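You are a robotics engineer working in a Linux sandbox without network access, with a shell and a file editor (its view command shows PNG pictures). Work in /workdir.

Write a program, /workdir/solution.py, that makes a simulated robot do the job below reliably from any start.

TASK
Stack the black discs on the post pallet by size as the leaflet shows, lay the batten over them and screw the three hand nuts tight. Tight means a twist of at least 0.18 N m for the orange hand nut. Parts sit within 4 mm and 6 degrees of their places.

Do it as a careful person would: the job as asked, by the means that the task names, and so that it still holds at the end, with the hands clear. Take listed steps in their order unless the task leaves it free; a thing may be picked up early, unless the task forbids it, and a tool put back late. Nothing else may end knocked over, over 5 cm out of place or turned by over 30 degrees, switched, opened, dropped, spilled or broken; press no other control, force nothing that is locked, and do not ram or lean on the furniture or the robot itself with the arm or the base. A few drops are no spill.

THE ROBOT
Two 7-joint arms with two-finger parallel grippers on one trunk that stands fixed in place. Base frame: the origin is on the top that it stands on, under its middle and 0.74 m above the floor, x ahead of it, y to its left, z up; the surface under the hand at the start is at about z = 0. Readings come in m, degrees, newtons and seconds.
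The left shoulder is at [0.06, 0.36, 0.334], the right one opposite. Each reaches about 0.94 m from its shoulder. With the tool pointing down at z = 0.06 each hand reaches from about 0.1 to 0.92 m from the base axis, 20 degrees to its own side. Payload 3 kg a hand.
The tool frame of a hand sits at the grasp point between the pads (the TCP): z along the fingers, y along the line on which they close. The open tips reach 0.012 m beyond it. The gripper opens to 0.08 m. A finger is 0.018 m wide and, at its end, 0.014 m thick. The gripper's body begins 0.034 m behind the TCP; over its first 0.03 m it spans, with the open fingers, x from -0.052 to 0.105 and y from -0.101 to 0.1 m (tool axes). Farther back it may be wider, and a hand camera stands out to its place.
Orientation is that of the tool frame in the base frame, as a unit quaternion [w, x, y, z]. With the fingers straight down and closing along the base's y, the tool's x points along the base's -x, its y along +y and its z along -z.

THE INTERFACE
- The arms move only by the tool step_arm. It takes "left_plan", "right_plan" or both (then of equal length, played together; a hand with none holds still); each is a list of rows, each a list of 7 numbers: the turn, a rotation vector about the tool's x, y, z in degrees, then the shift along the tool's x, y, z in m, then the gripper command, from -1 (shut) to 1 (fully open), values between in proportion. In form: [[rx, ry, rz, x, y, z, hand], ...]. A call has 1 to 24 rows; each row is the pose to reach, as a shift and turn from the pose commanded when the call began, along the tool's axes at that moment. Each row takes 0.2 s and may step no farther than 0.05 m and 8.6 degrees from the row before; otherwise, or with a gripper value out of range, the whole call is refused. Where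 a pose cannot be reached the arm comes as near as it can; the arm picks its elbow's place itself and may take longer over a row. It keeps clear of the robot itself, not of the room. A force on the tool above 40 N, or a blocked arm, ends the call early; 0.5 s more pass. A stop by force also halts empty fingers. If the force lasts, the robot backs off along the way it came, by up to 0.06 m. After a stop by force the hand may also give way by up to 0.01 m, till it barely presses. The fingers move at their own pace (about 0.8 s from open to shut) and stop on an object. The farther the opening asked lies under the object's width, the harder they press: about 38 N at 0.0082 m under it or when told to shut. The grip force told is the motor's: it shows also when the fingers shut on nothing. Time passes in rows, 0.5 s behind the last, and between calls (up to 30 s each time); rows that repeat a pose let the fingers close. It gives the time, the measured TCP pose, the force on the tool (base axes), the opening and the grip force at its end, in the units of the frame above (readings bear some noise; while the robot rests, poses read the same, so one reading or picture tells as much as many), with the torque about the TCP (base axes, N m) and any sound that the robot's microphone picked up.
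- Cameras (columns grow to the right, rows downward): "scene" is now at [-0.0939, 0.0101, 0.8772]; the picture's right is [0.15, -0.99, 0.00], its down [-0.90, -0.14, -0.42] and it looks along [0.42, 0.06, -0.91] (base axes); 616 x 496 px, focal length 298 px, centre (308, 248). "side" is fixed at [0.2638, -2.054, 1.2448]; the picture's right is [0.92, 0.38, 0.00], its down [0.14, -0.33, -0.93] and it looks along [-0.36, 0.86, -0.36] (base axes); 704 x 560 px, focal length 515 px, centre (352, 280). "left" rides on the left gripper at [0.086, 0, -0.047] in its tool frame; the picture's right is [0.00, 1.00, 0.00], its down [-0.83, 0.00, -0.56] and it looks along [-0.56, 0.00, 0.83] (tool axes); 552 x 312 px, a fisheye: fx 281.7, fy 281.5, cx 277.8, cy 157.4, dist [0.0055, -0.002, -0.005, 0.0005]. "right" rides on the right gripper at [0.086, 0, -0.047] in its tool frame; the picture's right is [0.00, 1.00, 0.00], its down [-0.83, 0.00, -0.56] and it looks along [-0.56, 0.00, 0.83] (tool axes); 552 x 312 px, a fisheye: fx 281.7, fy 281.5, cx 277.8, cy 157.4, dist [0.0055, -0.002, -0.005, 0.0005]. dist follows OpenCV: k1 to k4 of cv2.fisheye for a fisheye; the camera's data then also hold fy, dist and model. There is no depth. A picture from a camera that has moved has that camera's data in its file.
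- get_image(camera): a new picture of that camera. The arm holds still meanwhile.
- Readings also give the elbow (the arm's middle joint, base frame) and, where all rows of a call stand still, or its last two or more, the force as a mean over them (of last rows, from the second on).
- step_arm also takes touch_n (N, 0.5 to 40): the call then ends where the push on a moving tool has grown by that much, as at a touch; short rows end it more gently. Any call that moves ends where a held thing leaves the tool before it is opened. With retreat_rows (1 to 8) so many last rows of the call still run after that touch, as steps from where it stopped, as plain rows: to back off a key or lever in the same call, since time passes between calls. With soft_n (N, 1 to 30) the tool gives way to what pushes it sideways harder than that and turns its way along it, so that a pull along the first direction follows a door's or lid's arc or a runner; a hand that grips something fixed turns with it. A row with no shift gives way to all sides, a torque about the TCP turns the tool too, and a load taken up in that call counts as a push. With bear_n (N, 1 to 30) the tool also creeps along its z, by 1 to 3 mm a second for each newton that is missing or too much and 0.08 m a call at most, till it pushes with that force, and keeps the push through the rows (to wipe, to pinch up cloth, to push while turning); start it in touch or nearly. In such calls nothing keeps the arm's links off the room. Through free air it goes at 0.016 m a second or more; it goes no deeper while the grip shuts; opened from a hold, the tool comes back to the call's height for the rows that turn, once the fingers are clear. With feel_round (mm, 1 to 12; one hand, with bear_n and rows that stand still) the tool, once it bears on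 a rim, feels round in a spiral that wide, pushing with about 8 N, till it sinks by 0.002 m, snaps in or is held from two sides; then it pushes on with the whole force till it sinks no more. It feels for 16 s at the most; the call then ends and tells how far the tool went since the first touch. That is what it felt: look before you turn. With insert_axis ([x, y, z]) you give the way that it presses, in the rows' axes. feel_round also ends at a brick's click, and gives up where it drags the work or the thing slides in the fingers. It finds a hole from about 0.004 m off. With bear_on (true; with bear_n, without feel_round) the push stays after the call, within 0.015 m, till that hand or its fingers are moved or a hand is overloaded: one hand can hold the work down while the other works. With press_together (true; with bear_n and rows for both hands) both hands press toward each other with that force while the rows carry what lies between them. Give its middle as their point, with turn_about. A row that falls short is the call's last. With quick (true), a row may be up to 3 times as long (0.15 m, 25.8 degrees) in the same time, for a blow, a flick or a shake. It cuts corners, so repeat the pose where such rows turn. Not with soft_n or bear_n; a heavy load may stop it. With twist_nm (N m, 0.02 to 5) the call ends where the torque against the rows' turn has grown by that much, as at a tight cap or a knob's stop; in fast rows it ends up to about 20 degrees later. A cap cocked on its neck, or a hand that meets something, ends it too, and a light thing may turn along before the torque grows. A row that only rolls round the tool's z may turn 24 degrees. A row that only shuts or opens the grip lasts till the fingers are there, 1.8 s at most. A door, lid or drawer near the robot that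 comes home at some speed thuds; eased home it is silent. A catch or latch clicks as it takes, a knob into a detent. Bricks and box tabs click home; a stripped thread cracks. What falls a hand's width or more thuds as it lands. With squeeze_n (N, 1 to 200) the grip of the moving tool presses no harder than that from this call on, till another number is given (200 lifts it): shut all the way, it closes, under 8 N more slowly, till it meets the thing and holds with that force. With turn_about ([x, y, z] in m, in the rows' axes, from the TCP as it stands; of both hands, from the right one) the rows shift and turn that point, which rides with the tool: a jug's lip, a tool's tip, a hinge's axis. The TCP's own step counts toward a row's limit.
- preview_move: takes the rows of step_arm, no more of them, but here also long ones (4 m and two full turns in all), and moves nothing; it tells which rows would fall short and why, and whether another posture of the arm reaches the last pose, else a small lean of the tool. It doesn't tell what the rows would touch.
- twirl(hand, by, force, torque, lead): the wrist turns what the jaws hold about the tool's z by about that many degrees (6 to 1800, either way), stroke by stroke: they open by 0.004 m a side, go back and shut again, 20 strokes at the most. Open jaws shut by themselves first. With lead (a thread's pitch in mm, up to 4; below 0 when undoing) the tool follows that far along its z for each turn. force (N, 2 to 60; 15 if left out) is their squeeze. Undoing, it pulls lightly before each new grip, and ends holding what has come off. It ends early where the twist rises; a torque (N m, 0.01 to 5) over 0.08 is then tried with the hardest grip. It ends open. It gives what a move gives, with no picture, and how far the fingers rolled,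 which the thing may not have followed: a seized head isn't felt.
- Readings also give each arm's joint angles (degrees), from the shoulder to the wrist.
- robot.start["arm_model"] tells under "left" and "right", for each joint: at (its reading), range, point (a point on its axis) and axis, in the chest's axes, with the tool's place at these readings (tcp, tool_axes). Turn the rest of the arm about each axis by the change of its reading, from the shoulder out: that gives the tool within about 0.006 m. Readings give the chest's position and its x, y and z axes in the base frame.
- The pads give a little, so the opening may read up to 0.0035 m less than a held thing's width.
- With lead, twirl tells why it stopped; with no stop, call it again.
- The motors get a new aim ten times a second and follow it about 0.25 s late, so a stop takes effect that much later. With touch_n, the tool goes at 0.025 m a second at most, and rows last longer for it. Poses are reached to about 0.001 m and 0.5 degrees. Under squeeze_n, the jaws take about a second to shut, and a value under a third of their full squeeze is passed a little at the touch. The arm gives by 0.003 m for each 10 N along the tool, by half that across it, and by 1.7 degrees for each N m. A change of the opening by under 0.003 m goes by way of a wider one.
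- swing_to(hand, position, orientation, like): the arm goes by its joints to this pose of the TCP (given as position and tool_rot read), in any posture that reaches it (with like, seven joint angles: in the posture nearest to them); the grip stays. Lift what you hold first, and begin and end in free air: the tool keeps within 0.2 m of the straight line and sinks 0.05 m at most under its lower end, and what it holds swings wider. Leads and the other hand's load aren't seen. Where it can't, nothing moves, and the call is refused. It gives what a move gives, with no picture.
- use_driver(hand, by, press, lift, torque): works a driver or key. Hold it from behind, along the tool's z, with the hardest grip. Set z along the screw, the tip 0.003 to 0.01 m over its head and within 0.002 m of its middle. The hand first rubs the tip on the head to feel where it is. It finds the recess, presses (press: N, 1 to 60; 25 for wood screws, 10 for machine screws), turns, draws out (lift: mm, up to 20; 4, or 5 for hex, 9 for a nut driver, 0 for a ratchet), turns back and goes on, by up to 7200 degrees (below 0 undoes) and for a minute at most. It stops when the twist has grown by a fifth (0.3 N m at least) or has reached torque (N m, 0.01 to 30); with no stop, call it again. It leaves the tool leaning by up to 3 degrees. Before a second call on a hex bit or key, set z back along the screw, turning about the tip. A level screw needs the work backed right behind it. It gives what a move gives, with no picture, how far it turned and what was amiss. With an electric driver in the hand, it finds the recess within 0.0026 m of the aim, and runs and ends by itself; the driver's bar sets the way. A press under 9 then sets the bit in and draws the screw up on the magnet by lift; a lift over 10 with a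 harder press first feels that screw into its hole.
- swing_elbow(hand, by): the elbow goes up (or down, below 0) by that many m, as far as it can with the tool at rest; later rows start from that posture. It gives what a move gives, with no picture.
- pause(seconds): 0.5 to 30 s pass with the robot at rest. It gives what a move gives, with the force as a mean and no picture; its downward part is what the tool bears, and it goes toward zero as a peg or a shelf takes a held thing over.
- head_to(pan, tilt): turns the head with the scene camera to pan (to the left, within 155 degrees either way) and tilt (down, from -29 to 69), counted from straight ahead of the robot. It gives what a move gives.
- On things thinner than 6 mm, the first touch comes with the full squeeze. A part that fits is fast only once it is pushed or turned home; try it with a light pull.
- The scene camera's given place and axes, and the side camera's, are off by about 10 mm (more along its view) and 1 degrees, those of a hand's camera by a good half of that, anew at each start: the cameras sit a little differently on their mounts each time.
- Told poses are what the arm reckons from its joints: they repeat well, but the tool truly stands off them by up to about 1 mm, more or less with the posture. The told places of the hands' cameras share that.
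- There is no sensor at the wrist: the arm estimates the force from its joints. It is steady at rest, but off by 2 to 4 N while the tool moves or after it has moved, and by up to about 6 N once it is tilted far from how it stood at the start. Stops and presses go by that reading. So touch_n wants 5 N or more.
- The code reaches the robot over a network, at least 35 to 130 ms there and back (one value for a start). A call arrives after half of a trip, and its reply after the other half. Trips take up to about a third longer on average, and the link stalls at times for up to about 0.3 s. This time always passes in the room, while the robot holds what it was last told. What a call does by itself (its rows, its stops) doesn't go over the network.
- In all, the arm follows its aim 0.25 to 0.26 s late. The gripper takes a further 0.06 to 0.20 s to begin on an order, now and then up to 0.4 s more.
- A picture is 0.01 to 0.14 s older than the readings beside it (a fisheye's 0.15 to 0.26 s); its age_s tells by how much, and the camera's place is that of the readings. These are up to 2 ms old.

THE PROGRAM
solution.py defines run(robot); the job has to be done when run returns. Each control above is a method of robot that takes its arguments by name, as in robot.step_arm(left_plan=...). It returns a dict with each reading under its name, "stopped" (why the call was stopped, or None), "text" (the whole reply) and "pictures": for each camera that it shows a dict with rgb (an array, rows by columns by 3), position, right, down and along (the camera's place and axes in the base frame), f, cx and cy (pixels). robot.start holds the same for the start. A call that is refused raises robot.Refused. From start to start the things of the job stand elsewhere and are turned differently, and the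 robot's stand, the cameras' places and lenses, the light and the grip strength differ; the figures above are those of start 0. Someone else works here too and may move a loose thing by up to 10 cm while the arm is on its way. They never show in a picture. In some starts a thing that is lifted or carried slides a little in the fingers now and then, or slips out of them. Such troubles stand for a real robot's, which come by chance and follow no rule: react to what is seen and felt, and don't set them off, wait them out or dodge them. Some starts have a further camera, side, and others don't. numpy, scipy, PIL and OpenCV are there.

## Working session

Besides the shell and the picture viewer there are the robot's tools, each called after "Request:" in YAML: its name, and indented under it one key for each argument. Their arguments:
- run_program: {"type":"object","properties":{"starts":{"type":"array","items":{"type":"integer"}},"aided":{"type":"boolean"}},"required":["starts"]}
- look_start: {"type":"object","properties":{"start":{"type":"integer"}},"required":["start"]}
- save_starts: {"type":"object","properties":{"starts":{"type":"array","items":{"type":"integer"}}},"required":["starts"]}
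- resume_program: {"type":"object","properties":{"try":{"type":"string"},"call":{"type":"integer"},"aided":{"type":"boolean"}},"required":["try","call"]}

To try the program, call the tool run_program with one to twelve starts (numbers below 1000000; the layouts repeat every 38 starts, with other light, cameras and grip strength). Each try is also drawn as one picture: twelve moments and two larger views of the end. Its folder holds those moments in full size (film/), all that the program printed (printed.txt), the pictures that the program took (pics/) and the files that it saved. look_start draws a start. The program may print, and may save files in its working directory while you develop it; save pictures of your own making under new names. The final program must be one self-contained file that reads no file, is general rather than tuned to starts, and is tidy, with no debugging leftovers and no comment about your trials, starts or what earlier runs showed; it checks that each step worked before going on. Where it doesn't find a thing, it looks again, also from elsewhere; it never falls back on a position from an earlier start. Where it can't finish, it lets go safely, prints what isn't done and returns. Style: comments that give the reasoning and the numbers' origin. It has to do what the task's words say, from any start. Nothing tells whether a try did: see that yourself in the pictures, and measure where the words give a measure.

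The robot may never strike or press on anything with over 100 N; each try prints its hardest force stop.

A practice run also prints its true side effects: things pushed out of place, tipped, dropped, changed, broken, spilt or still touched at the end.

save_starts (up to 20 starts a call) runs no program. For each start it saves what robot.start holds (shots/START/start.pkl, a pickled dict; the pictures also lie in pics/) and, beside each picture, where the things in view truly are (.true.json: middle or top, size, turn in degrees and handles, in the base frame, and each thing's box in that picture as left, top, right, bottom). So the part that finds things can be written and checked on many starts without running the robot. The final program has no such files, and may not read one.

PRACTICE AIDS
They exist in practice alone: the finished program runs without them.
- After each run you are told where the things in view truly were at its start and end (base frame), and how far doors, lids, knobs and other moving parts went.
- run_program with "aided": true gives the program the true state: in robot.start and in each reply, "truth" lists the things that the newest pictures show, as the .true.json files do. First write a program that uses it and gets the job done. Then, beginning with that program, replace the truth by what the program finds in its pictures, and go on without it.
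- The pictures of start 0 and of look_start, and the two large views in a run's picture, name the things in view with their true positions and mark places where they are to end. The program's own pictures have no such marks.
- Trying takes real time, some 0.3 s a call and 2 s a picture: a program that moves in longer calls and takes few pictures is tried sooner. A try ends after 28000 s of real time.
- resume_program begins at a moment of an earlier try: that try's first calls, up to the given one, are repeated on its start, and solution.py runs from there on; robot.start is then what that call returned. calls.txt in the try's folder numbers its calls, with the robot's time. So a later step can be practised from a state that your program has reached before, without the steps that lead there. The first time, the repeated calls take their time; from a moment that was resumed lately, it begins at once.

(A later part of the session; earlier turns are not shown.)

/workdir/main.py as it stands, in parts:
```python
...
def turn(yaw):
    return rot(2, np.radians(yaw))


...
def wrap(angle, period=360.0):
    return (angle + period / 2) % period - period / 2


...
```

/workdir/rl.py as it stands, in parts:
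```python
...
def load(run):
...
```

```bash
cd /workdir && cat src/a_head.py src/h_job.py src/i_run.py
```

```text
"""Load the post pallet: 3 large, 4 medium and 5 small discs, the batten, three hand nuts.

Everything is found with the two hand cameras, whose mounts are first calibrated on the pallet.
Lengths are in metres and in the base frame; angles are in degrees unless a comment says otherwise.
"""
from dataclasses import dataclass, replace
from itertools import product

import cv2
import numpy as np
from numpy.linalg import norm
from scipy.optimize import least_squares
from scipy.spatial.transform import Rotation

HANDS = ('left', 'right')
SIDE = {'left': 1, 'right': -1}
OTHER = {'left': 'right', 'right': 'left'}
UP = np.array([0.0, 0.0, 1.0])

# The parts as they measure: (diameter or width, height), and how many of each the leaflet asks for.
SIZE = {'large': (0.060, 0.020), 'medium': (0.050, 0.015), 'small': (0.040, 0.012),
        'nut': (0.031, 0.016), 'batten': (0.036, 0.012)}
COUNT = {'large': 3, 'medium': 4, 'small': 5, 'batten': 1, 'nut': 3}
DISCS = ('large', 'medium', 'small')        # the leaflet's order, which is also that of the posts
BATTEN_LENGTH = 0.250

# The pallet, in its own frame: x runs from the post for large discs to that for small ones.
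DECK_SIZE = (0.300, 0.140)
DECK_Z = 0.034
POST_X = (-0.095, 0.0, 0.095)
POST_RADIUS = 0.004
POST_TOP = 0.124
STACK_TOP = 0.094                           # every full stack is 0.060 high

# The leaflet is a folded card that stands like a tent: length, depth at the foot, height.
LEAFLET_SIZE = (0.420, 0.193, 0.265)


def rot(axis, angle):
    """Rotation matrices about a coordinate axis; the angle (radians) may be an array."""
    angle = np.asarray(angle, float)
    R = np.zeros(angle.shape + (3, 3))
    i, j = (axis + 1) % 3, (axis + 2) % 3
    R[..., axis, axis] = 1
    R[..., i, i] = R[..., j, j] = np.cos(angle)
    R[..., j, i] = np.sin(angle)
    R[..., i, j] = -np.sin(angle)
    return R


def turn(yaw):
    return rot(2, np.radians(yaw))


def down(yaw, tilt=0.0):
    """Tool pointing down. At yaw 0 its camera is on the robot's side; tilt leans the fingers toward
    the camera's side, so that the camera looks more steeply down."""
    return turn(yaw) @ np.diag([-1.0, 1.0, -1.0]) @ rot(1, np.radians(tilt))


def yaw_of(R):
    return np.degrees(np.arctan2(-R[0, 1], R[1, 1]))


def tilt_of(R):
    return np.degrees(np.arctan2(R[2, 0], -R[2, 2]))


def wrap(angle, period=360.0):
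    return (angle + period / 2) % period - period / 2


def at(xy, z):
    return np.array([xy[0], xy[1], z], float)


@dataclass(eq=False)
class Thing:
    """Its kind, the middle of its underside, the direction of its length, and how far it has tumbled that way."""
    kind: str
    xy: np.ndarray
    yaw: float = 0.0
    z: float = 0.0
    lean: float = 0.0

    def axes(self):
        return turn(self.yaw) @ rot(1, np.radians(self.lean)) if self.lean else turn(self.yaw)

    def to_base(self, points):
        return np.asarray(points, float) @ self.axes().T + at(self.xy, self.z)

    def to_own(self, points):
        return (np.asarray(points, float) - at(self.xy, self.z)) @ self.axes()

    def middle(self):
        return self.to_base(SIZE[self.kind][1] / 2 * UP)

    def carrying(self, thing):
        """A thing that is given in this one's frame, in the base frame."""
        x, y, z = self.to_base(at(thing.xy, thing.z))
        return Thing(thing.kind, np.array([x, y]), thing.yaw + self.yaw, z)

    def seeing(self, thing):
        """A thing that is given in the base frame, in this one's frame."""
        x, y, z = self.to_own(at(thing.xy, thing.z))
        return Thing(thing.kind, np.array([x, y]), thing.yaw - self.yaw, z)


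# ---------------------------------------------------------------------------------------------
# The job
# ---------------------------------------------------------------------------------------------

# The TCP's height over a part's underside: the tips, 0.012 longer, stay 0.004 off what is below.
GRIP_Z = {'large': 0.020, 'medium': 0.017, 'small': 0.016, 'batten': 0.016, 'nut': 0.016}
HOVER = 0.042                                # over the grip's height: for a close look, and over any loose part
BATTEN_GRIP = 0.025                          # gripped this far off its middle, the camera sees the middle hole
LOWEST_Z = POST_TOP - 0.031                  # lower than this the palm, 0.034 behind the TCP, meets the posts
TILTS = (-25, 55)                            # how far a hand can lean just over the table
TRIES = 10                                   # for each step

# A nut slides down its post to the thread, and from there takes six turns to meet the batten.
PITCH = 0.00125
SEATED_Z = STACK_TOP + SIZE['batten'][1]
THREAD_Z = SEATED_Z + 6 * PITCH
NUT_OPENING = 0.042                          # open fingers go round the lobes with 0.005 to spare
# The wrist's torque reading wanders by as much as the 0.18 N m asked for, so the pads serve as a
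# clutch: they slip round the lobes at 0.013 N m for each newton of squeeze.
SPINNING = (24, 15)                          # degrees a row and newtons; too light to drag the pallet round
TIGHTENING = (6, 26)                         # gives about 0.34 N m; much more would turn the whole pallet


def seats():
    """Where the parts belong, in the pallet's frame and in the leaflet's order."""
    discs = [Thing(kind, np.array([x, 0.0]), 0.0, DECK_Z + level * SIZE[kind][1])
             for kind, x in zip(DISCS, POST_X) for level in range(COUNT[kind])]
    nuts = [Thing('nut', np.array([x, 0.0]), 0.0, THREAD_Z) for x in POST_X]
    return discs + [Thing('batten', np.zeros(2), 0.0, STACK_TOP)] + nuts


def name_of(seat):
    if seat.kind in DISCS:
        return '%s disc %d' % (seat.kind, round((seat.z - DECK_Z) / SIZE[seat.kind][1]) + 1)
    return 'the batten' if seat.kind == 'batten' else 'the nut on the %s post' % DISCS[POST_X.index(seat.xy[0])]


@dataclass(eq=False)
class Grasp:
    """A part, and the pose of the tool that grips it as it lies."""
    hand: str
    part: Thing
    P: np.ndarray
    R: np.ndarray
    width: float                             # of the part between the pads
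    opening: float                           # of the fingers on their way down
    final: bool = False                      # whether the part can go on the pallet in this grasp

    def part_at(self, P, R):
        """The part's place when the tool has carried it to a pose."""
        x, y, z = P + R @ self.R.T @ (at(self.part.xy, self.part.z) - self.P)
        return Thing(self.part.kind, np.array([x, y]), self.part.yaw + yaw_of(R) - yaw_of(self.R), z)

    def back(self, height):
        """The place back along the fingers that is higher by so much."""
        return self.P + self.R[:, 2] * height / self.R[2, 2]

    def is_like(self, other):
        return self.hand == other.hand and norm(self.P - other.P) < 0.02 and angle_between(self.R, other.R) < 25

    def hover(self):
        return self.back(HOVER), self.R

    def levelling(self):
        """The tool's tilt that lays the part most nearly flat, and the lean that then remains."""
        x, y, z = self.part.axes()[:, 2] @ turn(yaw_of(self.R))
        more = np.arange(TILTS[0], TILTS[1] + 1, 5) - tilt_of(self.R)
        upward = (rot(1, np.radians(more)) @ (x, y, z))[:, 2]
        leans = np.degrees(np.arccos((upward if self.part.kind == 'nut' else abs(upward)).clip(-1, 1)))
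        best = (leans.clip(12) + 0.05 * abs(more)).argmin()          # a lean is not known more closely than that
        return tilt_of(self.R) + more[best], leans[best]

    def levelled(self):
        """The grasp as it will be when a part that had tumbled is set down."""
        tilt = self.levelling()[0]
        R = down(yaw_of(self.R), tilt)
        balls = placed(part_balls(self.part, self.P, self.R), at(self.P, 0), R)
        height = max((balls[:, 3] - balls[:, 2]).max(), least_height(tilt))
        return replace(self, part=Thing(self.part.kind, balls[:, :2].mean(0)), P=at(self.P, height), R=R)


def least_height(tilt):
    """How low the TCP may go over the table. Leaning far, the hand's body is lower than the tips; both keep 0.004 off."""
    return max(0.018 if tilt else 0.016, 0.052 * np.sin(np.radians(tilt)) - 0.040 * np.cos(np.radians(tilt)) + 0.004)


def grasps_of(hand, part, tilt=0, offsets=None, play=(0.01, 0.01), step=15):
    """Ways to grip a part, at these offsets from its middle along the pads. The batten is gripped across.
    A round part is gripped from any side; if it leans, about across its level diameter; if on edge, also by its faces.

    play is the room between the part and each of the open fingers."""
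    diameter, height = SIZE[part.kind]
    if part.kind == 'batten':
        sides = [(part.yaw + end, diameter) for end in (0, 180)]
    elif 20 < part.lean < 160:
        sides = [(part.yaw + end + more, diameter) for more in (0, 12, -12, 24, -24) for end in (0, 180)]
        sides += [(part.yaw + end, height) for end in (90, -90) if abs(part.lean - 90) < 15]
    else:
        sides = [(yaw, diameter) for yaw in np.arange(0, 360, step)]
    # A leaning finger reaches lowest with a corner, which is to meet the part's widest place.
    corner = max(0.012 * np.sin(np.radians(tilt)) - 0.009 * np.cos(np.radians(tilt)), 0.0)
    balls, P = part_balls(part), part.middle()
    P[2] = max((balls[:, 2] - balls[:, 3]).min() + max(GRIP_Z[part.kind], least_height(tilt)), P[2] + 0.003)
    aside, wider = (play[0] - play[1]) / 2, sum(play)
    return [Grasp(hand, part, P + down(yaw) @ (-offset - corner, aside, 0), down(yaw, tilt), width, width + wider)
            for offset in offsets or (BATTEN_GRIP * (part.kind == 'batten'),) for yaw, width in sides if width + wider < 0.0801]


class Job:
    def __init__(self, robot):
        self.robot = robot
        self.arms = Arms(robot)
        self.table = Table(robot, self.arms)
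        self.held = None                     # the grasp, while a part is in a hand
        self.setbacks = 0                    # in the step under way
        self.failed = []                     # grasps that the hand did not get into, since the last one that worked
        self.threaded = None                 # the seat whose part was last felt going on its post
        self.dice = np.random.default_rng(0)

    # ---- Fetching ----

    def plain_grasp(self, grasps, least=0.007):
        """The first of these grasps that has room in the plain posture; after a setback, any of them."""
        def room_of(grasp):
            def along(poses):
                return self.arms.path_clearance(grasp.hand, poses, self.table.things(but=grasp.part), grasp.opening)

            room = along([(grasp.P, grasp.R), grasp.hover()])
            ways = (way_up(to_polar(grasp.hand, *grasp.hover()), CARRY_Z, swerve) for swerve in (0, SWERVE))
            return room if room < 0 else min(room, max(along(sum(legs_between(grasp.hand, way, 0.04), [])) for way in ways))

        grasps = [grasp for grasp in grasps
                  if can_twist(grasp.hand, grasp.P, yaw_of(grasp.R)) and not any(map(grasp.is_like, self.failed))]
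        if self.setbacks > 1:
            self.dice.shuffle(grasps)
        return first_roomy(grasps, room_of, least=least)

    def final_grasp(self, parts, seat):
        """An upright grasp by a hand that reaches the seat too, with little to turn on the way."""
        grasps = []
        for hand in self.table.hands_for(seat):
            twist = twist_of(hand, self.table.pallet.xy, self.table.yaws_over(hand, seat)[0])
            own = [grasp for part in parts for grasp in grasps_of(hand, part) if not out_of_reach(hand, grasp.P)]
            grasps += sorted(own, key=lambda grasp: abs(twist_of(hand, grasp.P, yaw_of(grasp.R)) - twist))
        grasp = self.plain_grasp(grasps)
        return grasp and replace(grasp, final=True)

    def any_grasp(self, part):
        """A grasp that will do for shifting a part, leaning or with little play if need be.

        Leaning by 45 degrees a hand comes within 0.13 of its own column's axis, by 55 within 0.114."""
        hands = sorted(HANDS, key=lambda hand: reach_of(hand, part.xy)[0])
        along = sorted(np.arange(-10, 11) / 100, key=abs) if part.kind == 'batten' else None
        # Each search is (tilts, offsets, play, step of the yaw, least room). The last is for a part that has fallen
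        # among the stacks or by the leaflet; the pads, 0.018 wide, still cover its middle.
        searches = [(tilts, along, play, 15, 0.007) for play in ((0.01, 0.01), (0.004, 0.004), (0.004, 0.016), (0.016, 0.004))
                    for tilts in ((0, 15, -15, 30, TILTS[0]), (40, 45, 50, TILTS[1]))]
        searches.append((range(TILTS[0], TILTS[1], 10), along or (0, 0.007, -0.007), (0.004, 0.004), 7.5, 0.002))
        # Let go at a lean of up to 45 degrees, a disc lies down; a nut on its head takes two goes.
        # Where there is no room for such a grasp, the part is first taken to where there is.
        leans = (max(45, part.lean - 78), 180) if part.lean > 20 else (180,)
        for most, (tilts, *how, least) in product(leans, searches):
            grasps = [grasp for hand in hands for tilt in tilts for grasp in grasps_of(hand, part, tilt, *how)]
            if part.lean:
                grasps = sorted((grasp for grasp in grasps if grasp.levelling()[1] <= most),
                                key=lambda grasp: grasp.levelling()[1] // 20)
            grasp = self.plain_grasp(grasps, least)
            if grasp:
                return grasp
        return None

    def choose_grasp(self, seat):
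        """A grasp on a part that has fallen on the pallet or tumbled, else on one for this seat or,
        if all of those are hemmed in, on a neighbour that lies where a finger would go."""
        for part in self.table.loose:
            grasp = (part.z or part.lean) and self.any_grasp(part)
            if grasp:
                return grasp
        parts = [part for part in self.table.loose if part.kind == seat.kind]
        if not parts:
            raise Setback('no such part is to be seen')
        grasp = self.final_grasp([part for part in parts if not part.lean], seat)
        neighbours = [other for other in self.table.loose if other.kind != seat.kind and room_gap(part_balls(other), parts) < 0.03]
        for part in parts + neighbours:
            grasp = grasp or self.any_grasp(part)
        if grasp is None:
            self.failed = []
            raise Setback('there is no room to grip it')
        return grasp

    def holds(self, grasp):
        """The pads give by up to 0.0035, and a nut is 0.002 narrower between its lobes."""
        return -0.006 < self.arms.opening(grasp.hand) - grasp.width < 0.003

    def look_closely(self, grasp):
        """Corrects a grasp by a look from its hover pose. Returns None for a nut that turns out to lie on its head."""
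        table, known = self.table, grasp.part
        shot = table.shoot(grasp.hand)
        near = [thing for thing in table.things(but=known) if thing.kind in SIZE and distance_from(thing, grasp.P) < 0.06]
< truncated lines 308-354 >
... grasp = replace(grasp, part=part, P=P, R=R)
        self.held, arms.load[hand] = grasp.levelled() if part.lean else grasp, part_balls(part, P, R)
        if not (arms.straight(hand, grasp.back(HOVER)) and self.holds(grasp)):
            raise Setback('it slipped from the fingers')

    def free_spots(self, hands):
        """Poses for setting the held part down with room round it; near ones that these hands reach come first."""
        grasp, things = self.held, self.table.things()
        twist, tilt = to_polar(grasp.hand, *self.arms.aim[grasp.hand])[3], tilt_of(grasp.R)
        spots = grid((0.10, 0.60), self.table.span.clip(-0.6, 0.6), 0, 0.02).reshape(-1, 3)
        # Near one arm's column, that arm is too cramped and is in the way of the other; likewise at the trunk.
        short = np.max([PLAIN_REACH[0] + 0.03 - reach_of(hand, spots)[0] for hand in HANDS] + [0.2 - spots[:, 0]], 0)
        beyond = np.min([out_of_reach(hand, spots, 0.03) for hand in hands or HANDS], 0)
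        cost = norm(spots[:, :2] - self.arms.aim[grasp.hand][0][:2], axis=1) + 10 * np.maximum(short, beyond)
        options = []
        # The batten may fit in only if it is turned; a hand leans farthest with its camera toward its column.
        turns = (0, 30, -30, 60, -60, 90, -90) if grasp.part.kind == 'batten' else (0, -twist) if tilt > 20 else (0,)
        for more in turns:
            for spot, way in zip(spots, cost):
                P, R = from_polar(grasp.hand, (*reach_of(grasp.hand, spot), grasp.P[2] - grasp.part.z, twist + more, tilt))
                options.append((way + abs(more) / 1000, P, R))
        balls = np.array([placed(self.arms.load[grasp.hand], P, R) for _, P, R in options])
        rooms = room_gap(balls, things)
        return [options[i][1:] for i in np.argsort([way + 20 * max(0.035 - room, 0) for (way, _, _), room in zip(options, rooms)])
                if rooms[i] > 0.012 and norm(grasp.part_at(*options[i][1:]).xy - grasp.part.xy) > 0.03]

    def way_to_spot(self):
        """A way for the held part to just over a free spot, if possible one from where it can go on the pallet."""
        arms, grasp, things = self.arms, self.held, self.table.things()
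        seat = next(seat for seat in seats() if seat.kind == grasp.part.kind)
        places, ways = [], []
        for P, R in self.free_spots(self.table.hands_for(seat)):
            over = P + HOVER * UP
            if (len(ways) < 30 and all(norm(P - place) > 0.03 for place in places) and can_twist(grasp.hand, P, yaw_of(R))
                    and arms.path_clearance(grasp.hand, [(P, R), (over, R)], things) > 0.008):
                way = arms.way_to(grasp.hand, over, R, things)
                if way and self.final_grasp([grasp.part_at(P, R)], seat):
                    return way
                places.append(P)
                ways += [way] if way else []
        return ways[0] if ways else None

    def let_go(self, clear_z):
        """Opens the fingers by 0.006 a side and draws them up."""
        hand = self.held.hand
        self.arms.grip(hand, self.held.width + 0.012)
        self.held, self.arms.load[hand] = None, NO_LOAD
        if not self.arms.rise(hand, clear_z):
            raise Setback('the %s hand did not come free' % hand)

    def set_down(self):
        arms, grasp = self.arms, self.held
        arms.go(grasp.hand, self.way_to_spot())
        arms.lower(grasp.hand, grasp.P[2] - grasp.part.z, GENTLY)       # a part that has slid touches down early
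        self.table.loose.append(replace(grasp.part_at(*arms.pose(grasp.hand)), z=0.0))
        self.let_go(grasp.P[2] - grasp.part.z + HOVER)

    def fetch(self, seat):
        """Takes a part for a seat in hand. One that lies awkwardly is first shifted to a better spot."""
        for _ in range(8):
            grasp = self.choose_grasp(seat)
            self.pick(grasp)
            if self.held and self.held.final:
                return
            if self.held:
                self.set_down()
            if grasp.part.lean > 20:         # there is no telling how it has come to lie
                self.table.loose.pop()
                self.table.find_strays(self.table.survey())
        raise Setback('it could not be brought within reach')

    # ---- Putting on ----

    def slide_in_hand(self, shot):
        """How far the held part shows off its place along the pads; 0 if it does not show well."""
        part = self.held.part_at(*shot.pose)
        sighting = sight_part(shot, part, shot.clear_of())
        if sighting.likeness < 0.55:
            return 0.0
        # Of a round part, only the rim toward the camera shows well; its rounded edge draws it in by 0.001.
        rim = 0 if part.kind == 'batten' else sighting.swell + (SIZE[sighting.part.kind][0] - SIZE[part.kind][0]) / 2 + 0.001
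        return (sighting.part.xy - part.xy) @ shot.pose[1][:2, 0] + rim

    def put_on(self, seat):
        """Threads the held part on its post and lets go as low as the hand can get."""
        arms, table, grasp = self.arms, self.table, self.held
        hand, grip_z = grasp.hand, grasp.P[2] - grasp.part.z
        shot = table.look_over(hand, seat, grasp)
        # A slide downward looks like one sideways, so a part that has slid is gripped anew.
        slide = self.slide_in_hand(shot)
        if abs(slide) > 0.002 and self.setbacks < 3:
            raise Setback('it has slid in the fingers')
        target, R = table.pallet.carrying(seat), arms.aim[hand][1]
        poses = []
        for R in (down(target.yaw), down(target.yaw + 180)) if seat.kind == 'batten' else (R,):
            xy = target.xy - grasp.part_at(np.zeros(3), R).xy - np.clip(slide, -0.002, 0.002) / 2 * R[:2, 0]
            if can_twist(hand, xy, yaw_of(R)):
                poses.append((at(xy, POST_TOP + grip_z + 0.008), R))
        pose = first_roomy(poses, lambda pose: arms.path_clearance(hand, [pose], [table.leaflet]))
        if pose is None:
            raise Setback('the %s hand cannot bring it over the posts' % hand)
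        table.move(hand, *pose)
        arms.settle(hand, pose[0][:2])
        # A jolt of the joints may pass for a touch, so the hand tries twice before it feels round for the post.
        entered = any(arms.lower(hand, POST_TOP + grip_z - 0.007, GENTLY) for _ in range(2) if self.holds(grasp))
        if not entered and self.holds(grasp):
            arms.note(hand, self.robot.step_arm(**{hand + '_plan': [[0, 0, 0, 0, 0, 0, -1]] * 3}, bear_n=6, feel_round=4))
            entered = arms.pose(hand)[0][2] < POST_TOP + grip_z - 0.004
        # A nut is taken down till it meets the thread.
        end_z = max(LOWEST_Z, seat.z + grip_z + (-0.002 if seat.kind == 'nut' else 0.001))
        if entered and arms.pose(hand)[0][2] > end_z:
            arms.lower(hand, end_z, GENTLY if seat.kind == 'nut' else 0.004)
        if not self.holds(grasp):
            raise Setback('it slipped from the fingers')
        if not entered:
            raise Setback('it did not go on the post')
        self.let_go(OVER_Z)
        arms.straighten(hand)

    def recover(self):
        """Ends with empty hands in the plain posture, whatever happened; a part still held is set down."""
        arms = self.arms
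        if self.held and not self.holds(self.held):
            arms.load[self.held.hand], self.held = NO_LOAD, None
        for hand in HANDS:
            if arms.jaws[hand] == 0 and not (self.held and self.held.hand == hand):
                arms.grip(hand, arms.opening(hand) + 0.012)
            z = arms.aim[hand][0][2]
            if z < OVER_Z - 0.01:
                arms.rise(hand, OVER_Z if z > 0.075 else 0.062)
        if self.held:
            self.set_down()
        for hand in HANDS:
            arms.straighten(hand)

    def look_at(self, seat):
        """A shot from over a seat. After a setback the hands take turns."""
        hands = self.table.hands_for(seat)
        if not hands:
            raise Setback('neither hand can work over the pallet')
        hand = hands[(self.setbacks > 2) * self.setbacks % len(hands)]
        self.arms.jaws[hand] = max(self.arms.jaws[hand], NUT_OPENING)
        return hand, self.table.look_over(hand, seat)

    def mount(self, seat):
        """Puts a part in its seat, and checks that it is there."""
        table = self.table
        if self.setbacks or not any(part.kind == seat.kind for part in table.loose):
            self.recover()
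            there = table.shows(self.look_at(seat)[1], seat)
            shots = table.survey()
            if self.threaded is not seat:
                table.find_strays(shots)
                middle = table.pallet.carrying(seat).middle()
                table.loose = [part for part in table.loose if norm(part.middle() - middle) > 0.012]
            # A part that lies nowhere else is on the post if it shows there, or was felt going on.
            if table.missing(seat.kind) > 0 and (there or self.threaded is seat):
                table.mounted.append(seat)
                return
        self.threaded = None
        self.fetch(seat)
        self.put_on(seat)
        self.threaded = seat
        if not table.shows(self.look_at(seat)[1], seat):
            raise Setback('it does not show on its post')
        table.mounted.append(seat)

    # ---- Screwing ----

    def stroke_range(self, hand, xy):
        """The widest range of twists through which the hand can turn over a post: (first, degrees)."""
        twists = np.arange(TWIST_RANGE[0] + 10, TWIST_RANGE[1] - 9, 10)[::-SIDE[hand]]
        best, run = [], []
        for twist in twists:
            pose = from_polar(hand, (*reach_of(hand, xy), SEATED_Z + GRIP_Z['nut'], twist, 0))
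            run = run + [twist] if self.arms.path_clearance(hand, [pose], [self.table.leaflet]) > 0.012 else []
            best = max(best, run, key=len)
        if len(best) < 7:
            raise Setback('there is no room to turn the hand')
        return best[0], abs(best[-1] - best[0])

    def screw(self, hand, seat, *phases):
        """Goes down to a nut and turns it stroke by stroke. Each phase is (degrees, degrees a row, squeeze)."""
        arms, table = self.arms, self.table
        xy = table.pallet.carrying(seat).xy
        first, span = self.stroke_range(hand, xy)
        P, R = from_polar(hand, (*reach_of(hand, xy), seat.z + GRIP_Z['nut'], first, 0))
        arms.jaws[hand] = NUT_OPENING
        table.move(hand, at(P, POST_TOP + 0.026), R)
        arms.settle(hand, xy)
        if not arms.lower(hand, P[2]):
            raise Setback('the fingers met something on their way down')
        wound = 0
        for degrees, step, squeeze in phases:
            while degrees > 0:
                if wound:
                    arms.roll(hand, -wound, 24, NUT_OPENING)
                # After whole sixths of a turn the pads meet the lobes as before, and do not twist the nut.
                wound = min(degrees, min(span, 20 * step) // 60 * 60)
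                sink = min(PITCH * wound / 360, seat.z - SEATED_Z)
                turned = arms.roll(hand, wound, step, 0.0, sink, squeeze_n=squeeze)
                seat.z -= sink * turned / wound
                degrees -= wound
                if turned < wound - 15:
                    raise Setback('the hand was stopped while turning')
                if not -0.006 < arms.opening(hand) - SIZE['nut'][0] < 0.003:
                    raise Setback('the nut is not between the fingers')
        arms.grip(hand, NUT_OPENING)
        arms.rise(hand, OVER_Z)
        arms.straighten(hand)

    def run_down(self, seat):
        """Spins a nut down its thread and turns it on to the batten."""
        if self.setbacks:
            self.recover()
        free = round((seat.z - SEATED_Z) / PITCH * 6 - 1) * 60
        self.screw(self.look_at(seat)[0], seat, (free, *SPINNING), (120, *TIGHTENING))

    def nut_yaw(self, shot, seat):
        """How a nut that is down on the batten is turned against the pallet; good to a degree."""
        sighting = self.table.sight_seat(shot, seat)
        if sighting is None:
            raise Setback('it does not show down on the batten')
        return self.table.pallet.seeing(sighting.part).yaw

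    def tighten(self, seat):
        """Turns a nut on till it stands still and the pads slip round it."""
        if self.setbacks:
            self.recover()
        hand, shot = self.look_at(seat)
        if self.setbacks > 1:                # it may be further up than was counted
            self.screw(hand, seat, (480, *SPINNING))
            shot = self.table.look_over(hand, seat)
        yaw = self.nut_yaw(shot, seat)
        for _ in range(6):
            # The lobes repeat every 60 degrees, so a nut that follows this stroke shows turned by 30.
            self.screw(hand, seat, (90, *TIGHTENING))
            before, yaw = yaw, self.nut_yaw(self.table.look_over(hand, seat), seat)
            if abs(wrap(yaw - before, 60)) < 8:
                return
        raise Setback('it does not get tight')

    # ---- The whole ----

    def persist(self, name, step, *arguments):
        """Tries a step till it works. Returns whether it did."""
        for self.setbacks in range(TRIES):
            try:
                step(*arguments)
                return True
            except (Setback, self.robot.Refused) as trouble:
                print('%s: %s' % (name, trouble))
        return False

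    def begin(self):
        """Gets both hands up and out of the way, and finds everything."""
        for hand in HANDS:                   # up, and in from the wall
            self.arms.rise(hand, PARK[hand][0][2])
            P = self.arms.aim[hand][0]
            self.arms.straight(hand, P - (max(P[0] - 0.48, 0), 0, 0))
        for hand in HANDS:
            self.table.park(hand)
        self.table.find_all(2 if self.setbacks else 1)

    def finish(self):
        """Leaves the hands empty and clear of the work."""
        if self.held and self.setbacks > 2:  # with no way to a free spot, the part is set on what lies below
            self.arms.lower(self.held.hand, self.held.P[2] - self.held.part.z, GENTLY)
            self.let_go(OVER_Z)
        self.recover()
        for hand in HANDS:
            self.table.park(hand)


def run(robot):
    job = Job(robot)
    places = seats()
    nuts = places[-3:]
    steps = [('find the pallet and the parts', job.begin)]
    steps += [('put on ' + name_of(seat), job.mount, seat) for seat in places]
    # All nuts are down before any is checked: each one presses the batten, which may ease the others.
    steps += [('screw down ' + name_of(seat), job.run_down, seat) for seat in nuts]
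    steps += [('tighten ' + name_of(seat), job.tighten, seat) for seat in nuts]
    while steps and job.persist(*steps[0]):
        steps.pop(0)
    job.persist('clear the hands', job.finish)
    print('Not done: %s, and the %d steps after it.' % (steps[0][0], len(steps) - 1) if steps else 'Done.')
```

```bash
cd /workdir && python3 - <<'E'
import pickle,numpy as np,glob
from main import wrap,turn
for run in sorted(glob.glob('runs/036_*')):
    M=pickle.load(open(run+'/meta.pkl','rb'))
    seq={}; p=None
    for k,m in enumerate(M):
        T=m['truth'] or []
        pp=[o for o in T if 'pallet' in o['name']]
        if pp: p=pp[0]
        for o in T:
            if 'nut' in o['name'] and 0.11<o['centre'][2]<0.125:
                own=(np.array(o['centre'])-p['centre'])@turn(p['yaw']); i=int(round(own[0]/0.095))+1
                seq.setdefault((i,o['name']),[]).append((k,round(o['centre'][2],4),round(o['yaw']-p['yaw']),bool(pp),round(own[1],4)))
    print(run)
    for key,s in seq.items():
        v=[(z,int(2160+wrap(s[0][2]-y)),pp,oy) for k,z,y,pp,oy in s]
        v=[a for k,a in enumerate(v) if k==0 or abs(a[1]-v[k-1][1])>1 or a[0]!=v[k-1][0]]
        print('  ',key,v)
E
```

```text
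runs/036_start126
   (0, 'orange hand nut') [(0.121, 2160, True, np.float64(0.001))]
   (1, 'orange hand nut') [(0.121, 2160, True, np.float64(0.0)), (0.114, 2193, True, np.float64(0.0)), (0.114, 2199, True, np.float64(0.0))]
   (2, 'orange hand nut') [(0.121, 2160, True, np.float64(-0.001)), (0.114, 2203, True, np.float64(0.0007)), (0.114, 2205, True, np.float64(-0.0013))]
runs/036_start130
   (0, 'orange hand nut') [(0.121, 2160, True, np.float64(0.0013)), (0.114, 2197, True, np.float64(0.0003)), (0.114, 2199, True, np.float64(-0.0003))]
   (2, 'orange hand nut') [(0.121, 2160, True, np.float64(-0.0003)), (0.114, 2205, True, np.float64(-0.0003))]
runs/036_start132
   (0, 'orange hand nut') [(0.121, 2160, True, np.float64(0.0003)), (0.114, 2201, True, np.float64(0.0013))]
   (1, 'orange hand nut') [(0.121, 2160, True, np.float64(0.0)), (0.114, 2199, True, np.float64(0.0)), (0.114, 2202, True, np.float64(0.0))]
runs/036_start133
   (0, 'orange hand nut') [(0.121, 2160, True, np.float64(-0.0002)), (0.114, 2197, True, np.float64(-0.0002))]
   (1, 'orange hand nut') [(0.121, 2160, True, np.float64(0.0)), (0.114, 2198, True, np.float64(0.0))]
runs/036_start134
   (0, 'orange hand nut') [(0.121, 2160, True, np.float64(0.0013)), (0.114, 2197, True, np.float64(-0.0003))]
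   (1, 'orange hand nut') [(0.121, 2160, True, np.float64(0.0)), (0.114, 2196, True, np.float64(0.0)), (0.114, 2200, True, np.float64(0.0))]
runs/036_start140
   (0, 'orange hand nut') [(0.121, 2160, True, np.float64(0.0013)), (0.114, 2196, True, np.float64(0.0003)), (0.114, 2205, True, np.float64(0.0001))]
   (1, 'orange hand nut') [(0.121, 2160, True, np.float64(0.0)), (0.114, 2201, True, np.float64(0.0)), (0.114, 2205, True, np.float64(0.0))]
runs/036_start164
   (1, 'orange hand nut') [(0.121, 2160, True, np.float64(0.0)), (0.114, 2200, True, np.float64(0.0))]
   (0, 'orange hand nut') [(0.121, 2160, True, np.float64(0.0))]
   (2, 'orange hand nut') [(0.121, 2160, True, np.float64(-0.0)), (0.114, 2201, True, np.float64(0.0003)), (0.114, 2208, True, np.float64(-0.0))]
runs/036_start178
   (0, 'orange hand nut') [(0.121, 2160, True, np.float64(0.0003)), (0.114, 2197, True, np.float64(0.0013))]
   (1, 'orange hand nut') [(0.121, 2160, True, np.float64(0.0)), (0.114, 2198, True, np.float64(0.0)), (0.114, 2200, True, np.float64(0.0))]
```

```bash
cd /workdir && for r in runs/036_*; do echo $r; grep -n "locate" $r/out.txt | sed -n '25,29p'; done; cat src/g_table.py
```

```text
runs/036_start126
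92:561 903   locate l 0.97 shift [-0.2  0.1] -0.0 yaw -90.1
98:600 973   locate r 0.98 shift [0.6 0.1] -0.3 yaw -90.3
99:603 976   locate r 0.98 shift [1.  0.4] -0.2 yaw -90.2
100:606 979   locate r 0.97 shift [0.7 0. ] -0.2 yaw -90.3
102:617 994   locate r 0.98 shift [-0.1 -0.2] 0.1 yaw -90.2
runs/036_start130
81:389 578   locate r 0.94 shift [-0.2  0.2] -0.0 yaw -91.1
82:392 581   locate r 0.98 shift [0.4 0.4] 0.3 yaw -90.8
83:395 585   locate r 0.47 shift [0. 0.] 0.0 yaw -91.1
84:398 589   locate r 0.94 shift [-0.1  0.4] -0.1 yaw -91.2
86:411 608   locate r 0.96 shift [-0.3  0.2] 0.0 yaw -91.1
runs/036_start132
82:387 578   locate l 0.96 shift [0.1 0.1] 0.0 yaw -85.2
84:394 588   locate l 0.96 shift [0.3 0.2] -0.1 yaw -85.3
88:417 624   locate r 0.93 shift [-0.5 -0.1] -0.3 yaw -85.6
89:420 628   locate r 0.96 shift [-0.1  0.1] -0.1 yaw -85.4
90:423 630   locate r 0.98 shift [-0.4 -0.1] -0.2 yaw -85.5
runs/036_start133
79:370 566   locate r 0.98 shift [0.2 0.6] 0.0 yaw -73.1
80:373 568   locate r 0.99 shift [0.2 1.4] 0.2 yaw -73.0
81:376 571   locate r 0.99 shift [0.1 0.9] 0.1 yaw -73.1
83:385 586   locate r 0.98 shift [-0.3 -0. ] -0.0 yaw -73.1
87:399 603   locate r 0.95 shift [0.3 0. ] 0.0 yaw -73.1
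runs/036_start134
85:414 639   locate r 0.97 shift [ 1.1 -0.2] -0.5 yaw -91.7
86:417 643   locate r 0.99 shift [ 1.1 -0.4] -0.4 yaw -91.6
87:420 646   locate r 0.97 shift [ 1.1 -0.2] -0.5 yaw -91.6
89:429 662   locate r 0.98 shift [0.3 0. ] -0.1 yaw -91.7
93:452 700   locate l 0.98 shift [-0.6  0.3] 0.4 yaw -91.3
runs/036_start140
107:661 1045   locate l 0.95 shift [ 0.  -0.3] -0.1 yaw -91.4
109:668 1055   locate l 0.95 shift [0.1 0.1] 0.1 yaw -91.3
115:699 1095   locate l 0.95 shift [-0.3 -0.1] -0.0 yaw -91.3
117:707 1106   locate l 0.95 shift [-0.1  0.3] 0.0 yaw -91.3
121:719 1129   locate l 0.95 shift [0.4 0.4] -0.1 yaw -91.4
runs/036_start164
96:603 992   locate l 0.98 shift [ 0.6 -0.5] 0.3 yaw -90.0
98:610 1002   locate l 0.98 shift [-0.1  0.1] 0.1 yaw -90.0
104:643 1046   locate l 0.98 shift [-0.3 -0.1] 0.0 yaw -89.9
106:650 1056   locate l 0.98 shift [0. 0.] -0.0 yaw -90.0
112:689 1122   locate r 0.96 shift [-0.4  0. ] -0.5 yaw -90.5
runs/036_start178
96:559 866   locate l 0.93 shift [-0.1 -0. ] -0.0 yaw -91.2
100:578 900   locate r 0.95 shift [ 1.  -0.7] -0.0 yaw -91.2
101:581 903   locate r 0.99 shift [ 0.3 -0.7] 0.1 yaw -91.1
102:584 905   locate r 0.95 shift [ 0.4 -0.7] 0.0 yaw -91.2
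104:593 919   locate r 0.97 shift [0.2 0.2] 0.0 yaw -91.1


# ---------------------------------------------------------------------------------------------
# What is on the table, and the looks that tell it
# ---------------------------------------------------------------------------------------------

# Views as (x, y, yaw) for the left hand, mirrored for the right. Leaning by 25 degrees at z = 0.42,
# a camera sees about 0.55 by 0.95 of the table. The second round sees behind what the first does not.
SURVEYS = (((0.38, 0.50, -90), (0.38, 0.42, 0), (0.38, 0.15, -90), (0.38, 0.0, 0)),
           ((0.20, 0.68, -90), (0.55, 0.45, -90), (0.52, 0.10, 0), (0.22, 0.04, -90)))
OVER_Z = 0.19                                # from here a camera shows the whole deck past a held part
PRINT_FOUND = 0.75                           # the print matches by 0.9 and more in its true place


class Table:
    """Keeps track of the pallet, the leaflet and the parts."""

    def __init__(self, robot, arms):
        self.robot, self.arms = robot, arms
        self.mounts, self.prints = {}, {}
        self.pallet = self.leaflet = None
        self.span = None                     # the least and greatest y at which there surely is table
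        self.loose = []
        self.mounted = []                    # parts on the pallet, in its frame
        self.doubted = None                  # a part that did not show from close by as it was listed

    def things(self, but=None):
        known = [self.pallet, self.leaflet, *self.loose, *[self.pallet.carrying(part) for part in self.mounted]]
        return [thing for thing in known if thing is not None and thing is not but]

    def missing(self, kind):
        return COUNT[kind] - sum(part.kind == kind for part in self.loose + self.mounted)

    def park(self, hand):
        if norm(self.arms.aim[hand][0] - PARK[hand][0]) > 0.01:
            self.arms.travel(hand, *PARK[hand], self.things())

    def move(self, hand, P, R):
        """Takes a hand to a pose; the other one gets out of the way first."""
        self.park(OTHER[hand])
        self.arms.travel(hand, P, R, self.things())

    def shoot(self, hand):
        """A picture is up to 0.26 s old, so the hand first comes to rest."""
        self.arms.reading = self.robot.pause(seconds=0.5)
        picture, pose = self.robot.get_image(camera=hand)['pictures'][hand], self.arms.pose(hand)
        if hand not in self.mounts:
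            self.mounts[hand] = told_mount(picture, *pose)
        return Shot(picture, pose, self.arms.opening(hand), self.mounts[hand])

    def look_round(self, views):
        shots = []
        for hand in sorted(HANDS, key=lambda hand: -norm(self.arms.aim[hand][0] - PARK[hand][0])):
            for x, y, yaw in views:
                x = min(x, wall_behind(self.things()) - 0.19)       # the leaning wrist stands out by 0.15
                self.move(hand, np.array([x, y * SIDE[hand], 0.42]), down(yaw * SIDE[hand], 25))
                shots.append(self.shoot(hand))
        return shots

    def views_of_pallet(self, hand):
        """Four poses that show the deck from all round, at two heights."""
        choices = []
        for z in (0.17, 0.23):
            poses = []
            for twist in np.arange(TWIST_RANGE[0] + 10, TWIST_RANGE[1], 10):
                # The camera looks 34 degrees inward, so its axis meets the deck this far from under the TCP.
                R = from_polar(hand, (*reach_of(hand, self.pallet.xy), z, twist, 0))[1]
                ideal = at(self.pallet.xy, z) + (0.68 * z - 0.077) * R[:, 0]
                reach, bearing = reach_of(hand, ideal)
                P = from_polar(hand, (np.clip(reach, *PLAIN_REACH), bearing, z, 0, 0))[0]
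                if (norm(P - ideal) < 0.05 and can_twist(hand, P, yaw_of(R))
                        and self.arms.path_clearance(hand, [(P, R)], self.things()) > 0.025):
                    poses.append((P, R))
            choices += [poses] if poses else []
        return [poses[round(i / 3 * (len(poses) - 1))] for i, poses in enumerate((choices * 4)[:4])]

    def find_all(self, rounds):
        """Finds the pallet and the leaflet, calibrates both cameras, and lists the parts."""
        shots = [shot for views in SURVEYS[:rounds] for shot in self.look_round(views)]
        heights = DECK_Z + np.array([-0.008, 0, 0.008])
        score, pallet, _ = max((search_rings(shot, Thing('table', np.array([0.4, 0.0])), (0.35, 0.6), heights)
                                for shot in shots), key=lambda found: found[0])
        leaflet = find_leaflet(shots)
        if score < RINGS_FOUND or leaflet is None:
            raise Setback('the pallet or the leaflet is not to be seen')
        self.pallet, self.leaflet = pallet, leaflet
        for hand in HANDS[::-1]:
            own = [shot for shot in shots if shot.mount is self.mounts[hand]]
            for pose in self.views_of_pallet(hand):
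                self.move(hand, *pose)
                own.append(self.shoot(hand))
            self.pallet, good = calibrate(own, self.pallet)
            self.prints[hand] = learn_print(good, self.pallet)
        self.leaflet = find_leaflet(shots) or leaflet
        self.list_parts(shots)
        self.span = np.percentile([thing.xy[1] for thing in self.things()], (0, 100))

    def list_parts(self, shots):
        """Lists the parts on the table and, where some are missing, those that have fallen on the deck."""
        on_pallet = bodies_of([self.leaflet] + [self.pallet.carrying(part) for part in self.mounted])
        sightings = [one for shot in shots for one in find_parts(shot, on_pallet + bodies_of([self.pallet]))]
        self.loose = [one.part for one in best_of(sightings)]
        if any(self.missing(kind) > 0 for kind in COUNT):
            sightings = [one for shot in shots for one in find_parts(shot, on_pallet + posts_of(self.pallet), DECK_Z)
                         if (abs(self.pallet.seeing(one.part).xy) < np.divide(DECK_SIZE, 2)).all()]
            self.loose += [one.part for one in best_of(sightings)]

    def survey(self):
        """Lists the parts anew, with a second round of looks if the first does not show them all. Returns the shots."""
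        shots, before = [], self.loose
        for views in SURVEYS:
            shots += self.look_round(views)
            self.list_parts(shots)
            # A disc or nut that is listed again in the doubted place only seems to lie flat.
            if self.doubted and self.doubted.kind != 'batten':
                self.loose = [part for part in self.loose if norm(part.xy - self.doubted.xy) > 0.02]
            if all(self.missing(kind) <= 0 for kind in COUNT):
                break
        # A part that another has fallen on still shows half of its outline.
        for part in before:
            if (self.missing(part.kind) > 0 and not part.lean and room_gap(part_balls(part), self.loose) > -0.005
                    and any(is_sound(fit_part(shot, part, (2,), shot.clear_of()), 0.9, 0.55) for shot in shots)):
                self.loose.append(part)
        self.doubted = None
        return shots

    def find_strays(self, shots):
        """Seeks the discs and nuts that a survey's shots did not show lying flat, with more looks at the pallet."""
        kinds = [kind for kind in (*DISCS, 'nut') for _ in range(self.missing(kind))]
        hand = min(HANDS, key=lambda hand: abs(reach_of(hand, self.pallet.xy)[0] - 0.5))
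        for pose in self.views_of_pallet(hand) if kinds else ():
            self.move(hand, *pose)
            shots = shots + [self.shoot(hand)]
        for kind in kinds:
            part = find_stray(shots, kind, self.things(), self.span + (-0.06, 0.06))
            self.loose += [part] if part else []

    def yaws_over(self, hand, seat):
        """The yaws at which a hand can work over a seat, best first: with the camera over the labels."""
        xy = self.pallet.carrying(seat).xy
        if out_of_reach(hand, xy):
            return []
        return [yaw for yaw in self.pallet.yaw + 90 + np.array([0, 25, -25, 50, -50]) if can_twist(hand, xy, yaw) and
                self.arms.path_clearance(hand, [(at(xy, z), down(yaw)) for z in (STACK_TOP, OVER_Z)], [self.leaflet]) > 0.004]

    def hands_for(self, seat):
        """The hands that can work over a seat, the one that is out already first."""
        return sorted((hand for hand in HANDS if self.yaws_over(hand, seat)),
                      key=lambda hand: -norm(self.arms.aim[hand][0] - PARK[hand][0]))

    def locate_pallet(self, hand, shot, seat, in_hand):
        """Takes the pallet's place from a shot over a seat, full or not. Returns whether its print showed."""
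        def hidden(pallet):
            return posts_of(pallet) + bodies_of(in_hand + [pallet.carrying(part) for part in self.mounted + [seat]])

        likeness, pallet = align_print(shot, self.pallet, self.prints[hand], hidden)
        if likeness < PRINT_FOUND:
            places = search_print(shot, self.pallet, self.prints[hand], bodies_of(in_hand))
            likeness, pallet = max((align_print(shot, place, self.prints[hand], hidden) for place in places),
                                   key=lambda found: found[0])
        if likeness >= PRINT_FOUND:
            self.pallet = pallet
        return likeness >= PRINT_FOUND

    def views_of_seat(self, hand, seat):
        """Poses for a look at a seat: from straight over it; from either side, past a held batten;
        and turned and from higher up, which shows more."""
        yaws, xy = self.yaws_over(hand, seat), self.pallet.carrying(seat).xy
        if not yaws:
            raise Setback('the %s hand cannot work over the pallet' % hand)
        poses = [(at(xy, OVER_Z + higher) + aside * down(yaw)[:, 1], down(yaw))
                 for yaw, higher, aside in zip(yaws[:1] * 2 + yaws * 3, (0, 0, 0, 0.03, 0.06), (0, 0.07, -0.07, 0, 0))]
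        return poses[:1] + [pose for pose in poses[1:] if self.arms.path_clearance(hand, [pose], self.things()) > 0.01]

    def look_over(self, hand, seat, grasp=None):
        """Brings a hand over a seat by sight, also if the pallet has been shifted. Returns the last shot."""
        misses = 0
        for _ in range(7):
            poses, xy = self.views_of_seat(hand, seat), self.pallet.carrying(seat).xy
            P, R = poses[misses % len(poses)]
            if norm(P - self.arms.aim[hand][0]) > 0.003 or angle_between(R, self.arms.aim[hand][1]) > 3:
                self.move(hand, P, R)
            shot = self.shoot(hand)
            found = self.locate_pallet(hand, shot, seat, [grasp.part_at(*shot.pose)] if grasp else [])
            if found and (grasp or not misses) and norm(self.pallet.carrying(seat).xy - xy) < 0.015:
                return shot
            misses = 0 if found else misses + 1
        raise Setback('the pallet is not to be seen')

    def sight_seat(self, shot, seat):
        """The sighting of the batten or a nut in its seat, or None. One that sits 0.004 higher shows 0.003 off."""
        part = self.pallet.carrying(seat)
        sighting = sight_part(shot, part, shot.clear_of(posts_of(self.pallet)))
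        return sighting if sighting.likeness > 0.5 and norm(sighting.part.xy - part.xy) < 0.003 else None

    def shows(self, shot, seat):
        """Whether a shot from over a seat shows a part in it."""
        if seat.kind not in DISCS:
            return self.sight_seat(shot, seat) is not None
        return count_discs(shot, self.pallet.carrying(seat).xy, seat.kind) * SIZE[seat.kind][1] > seat.z - DECK_Z + 0.001
```

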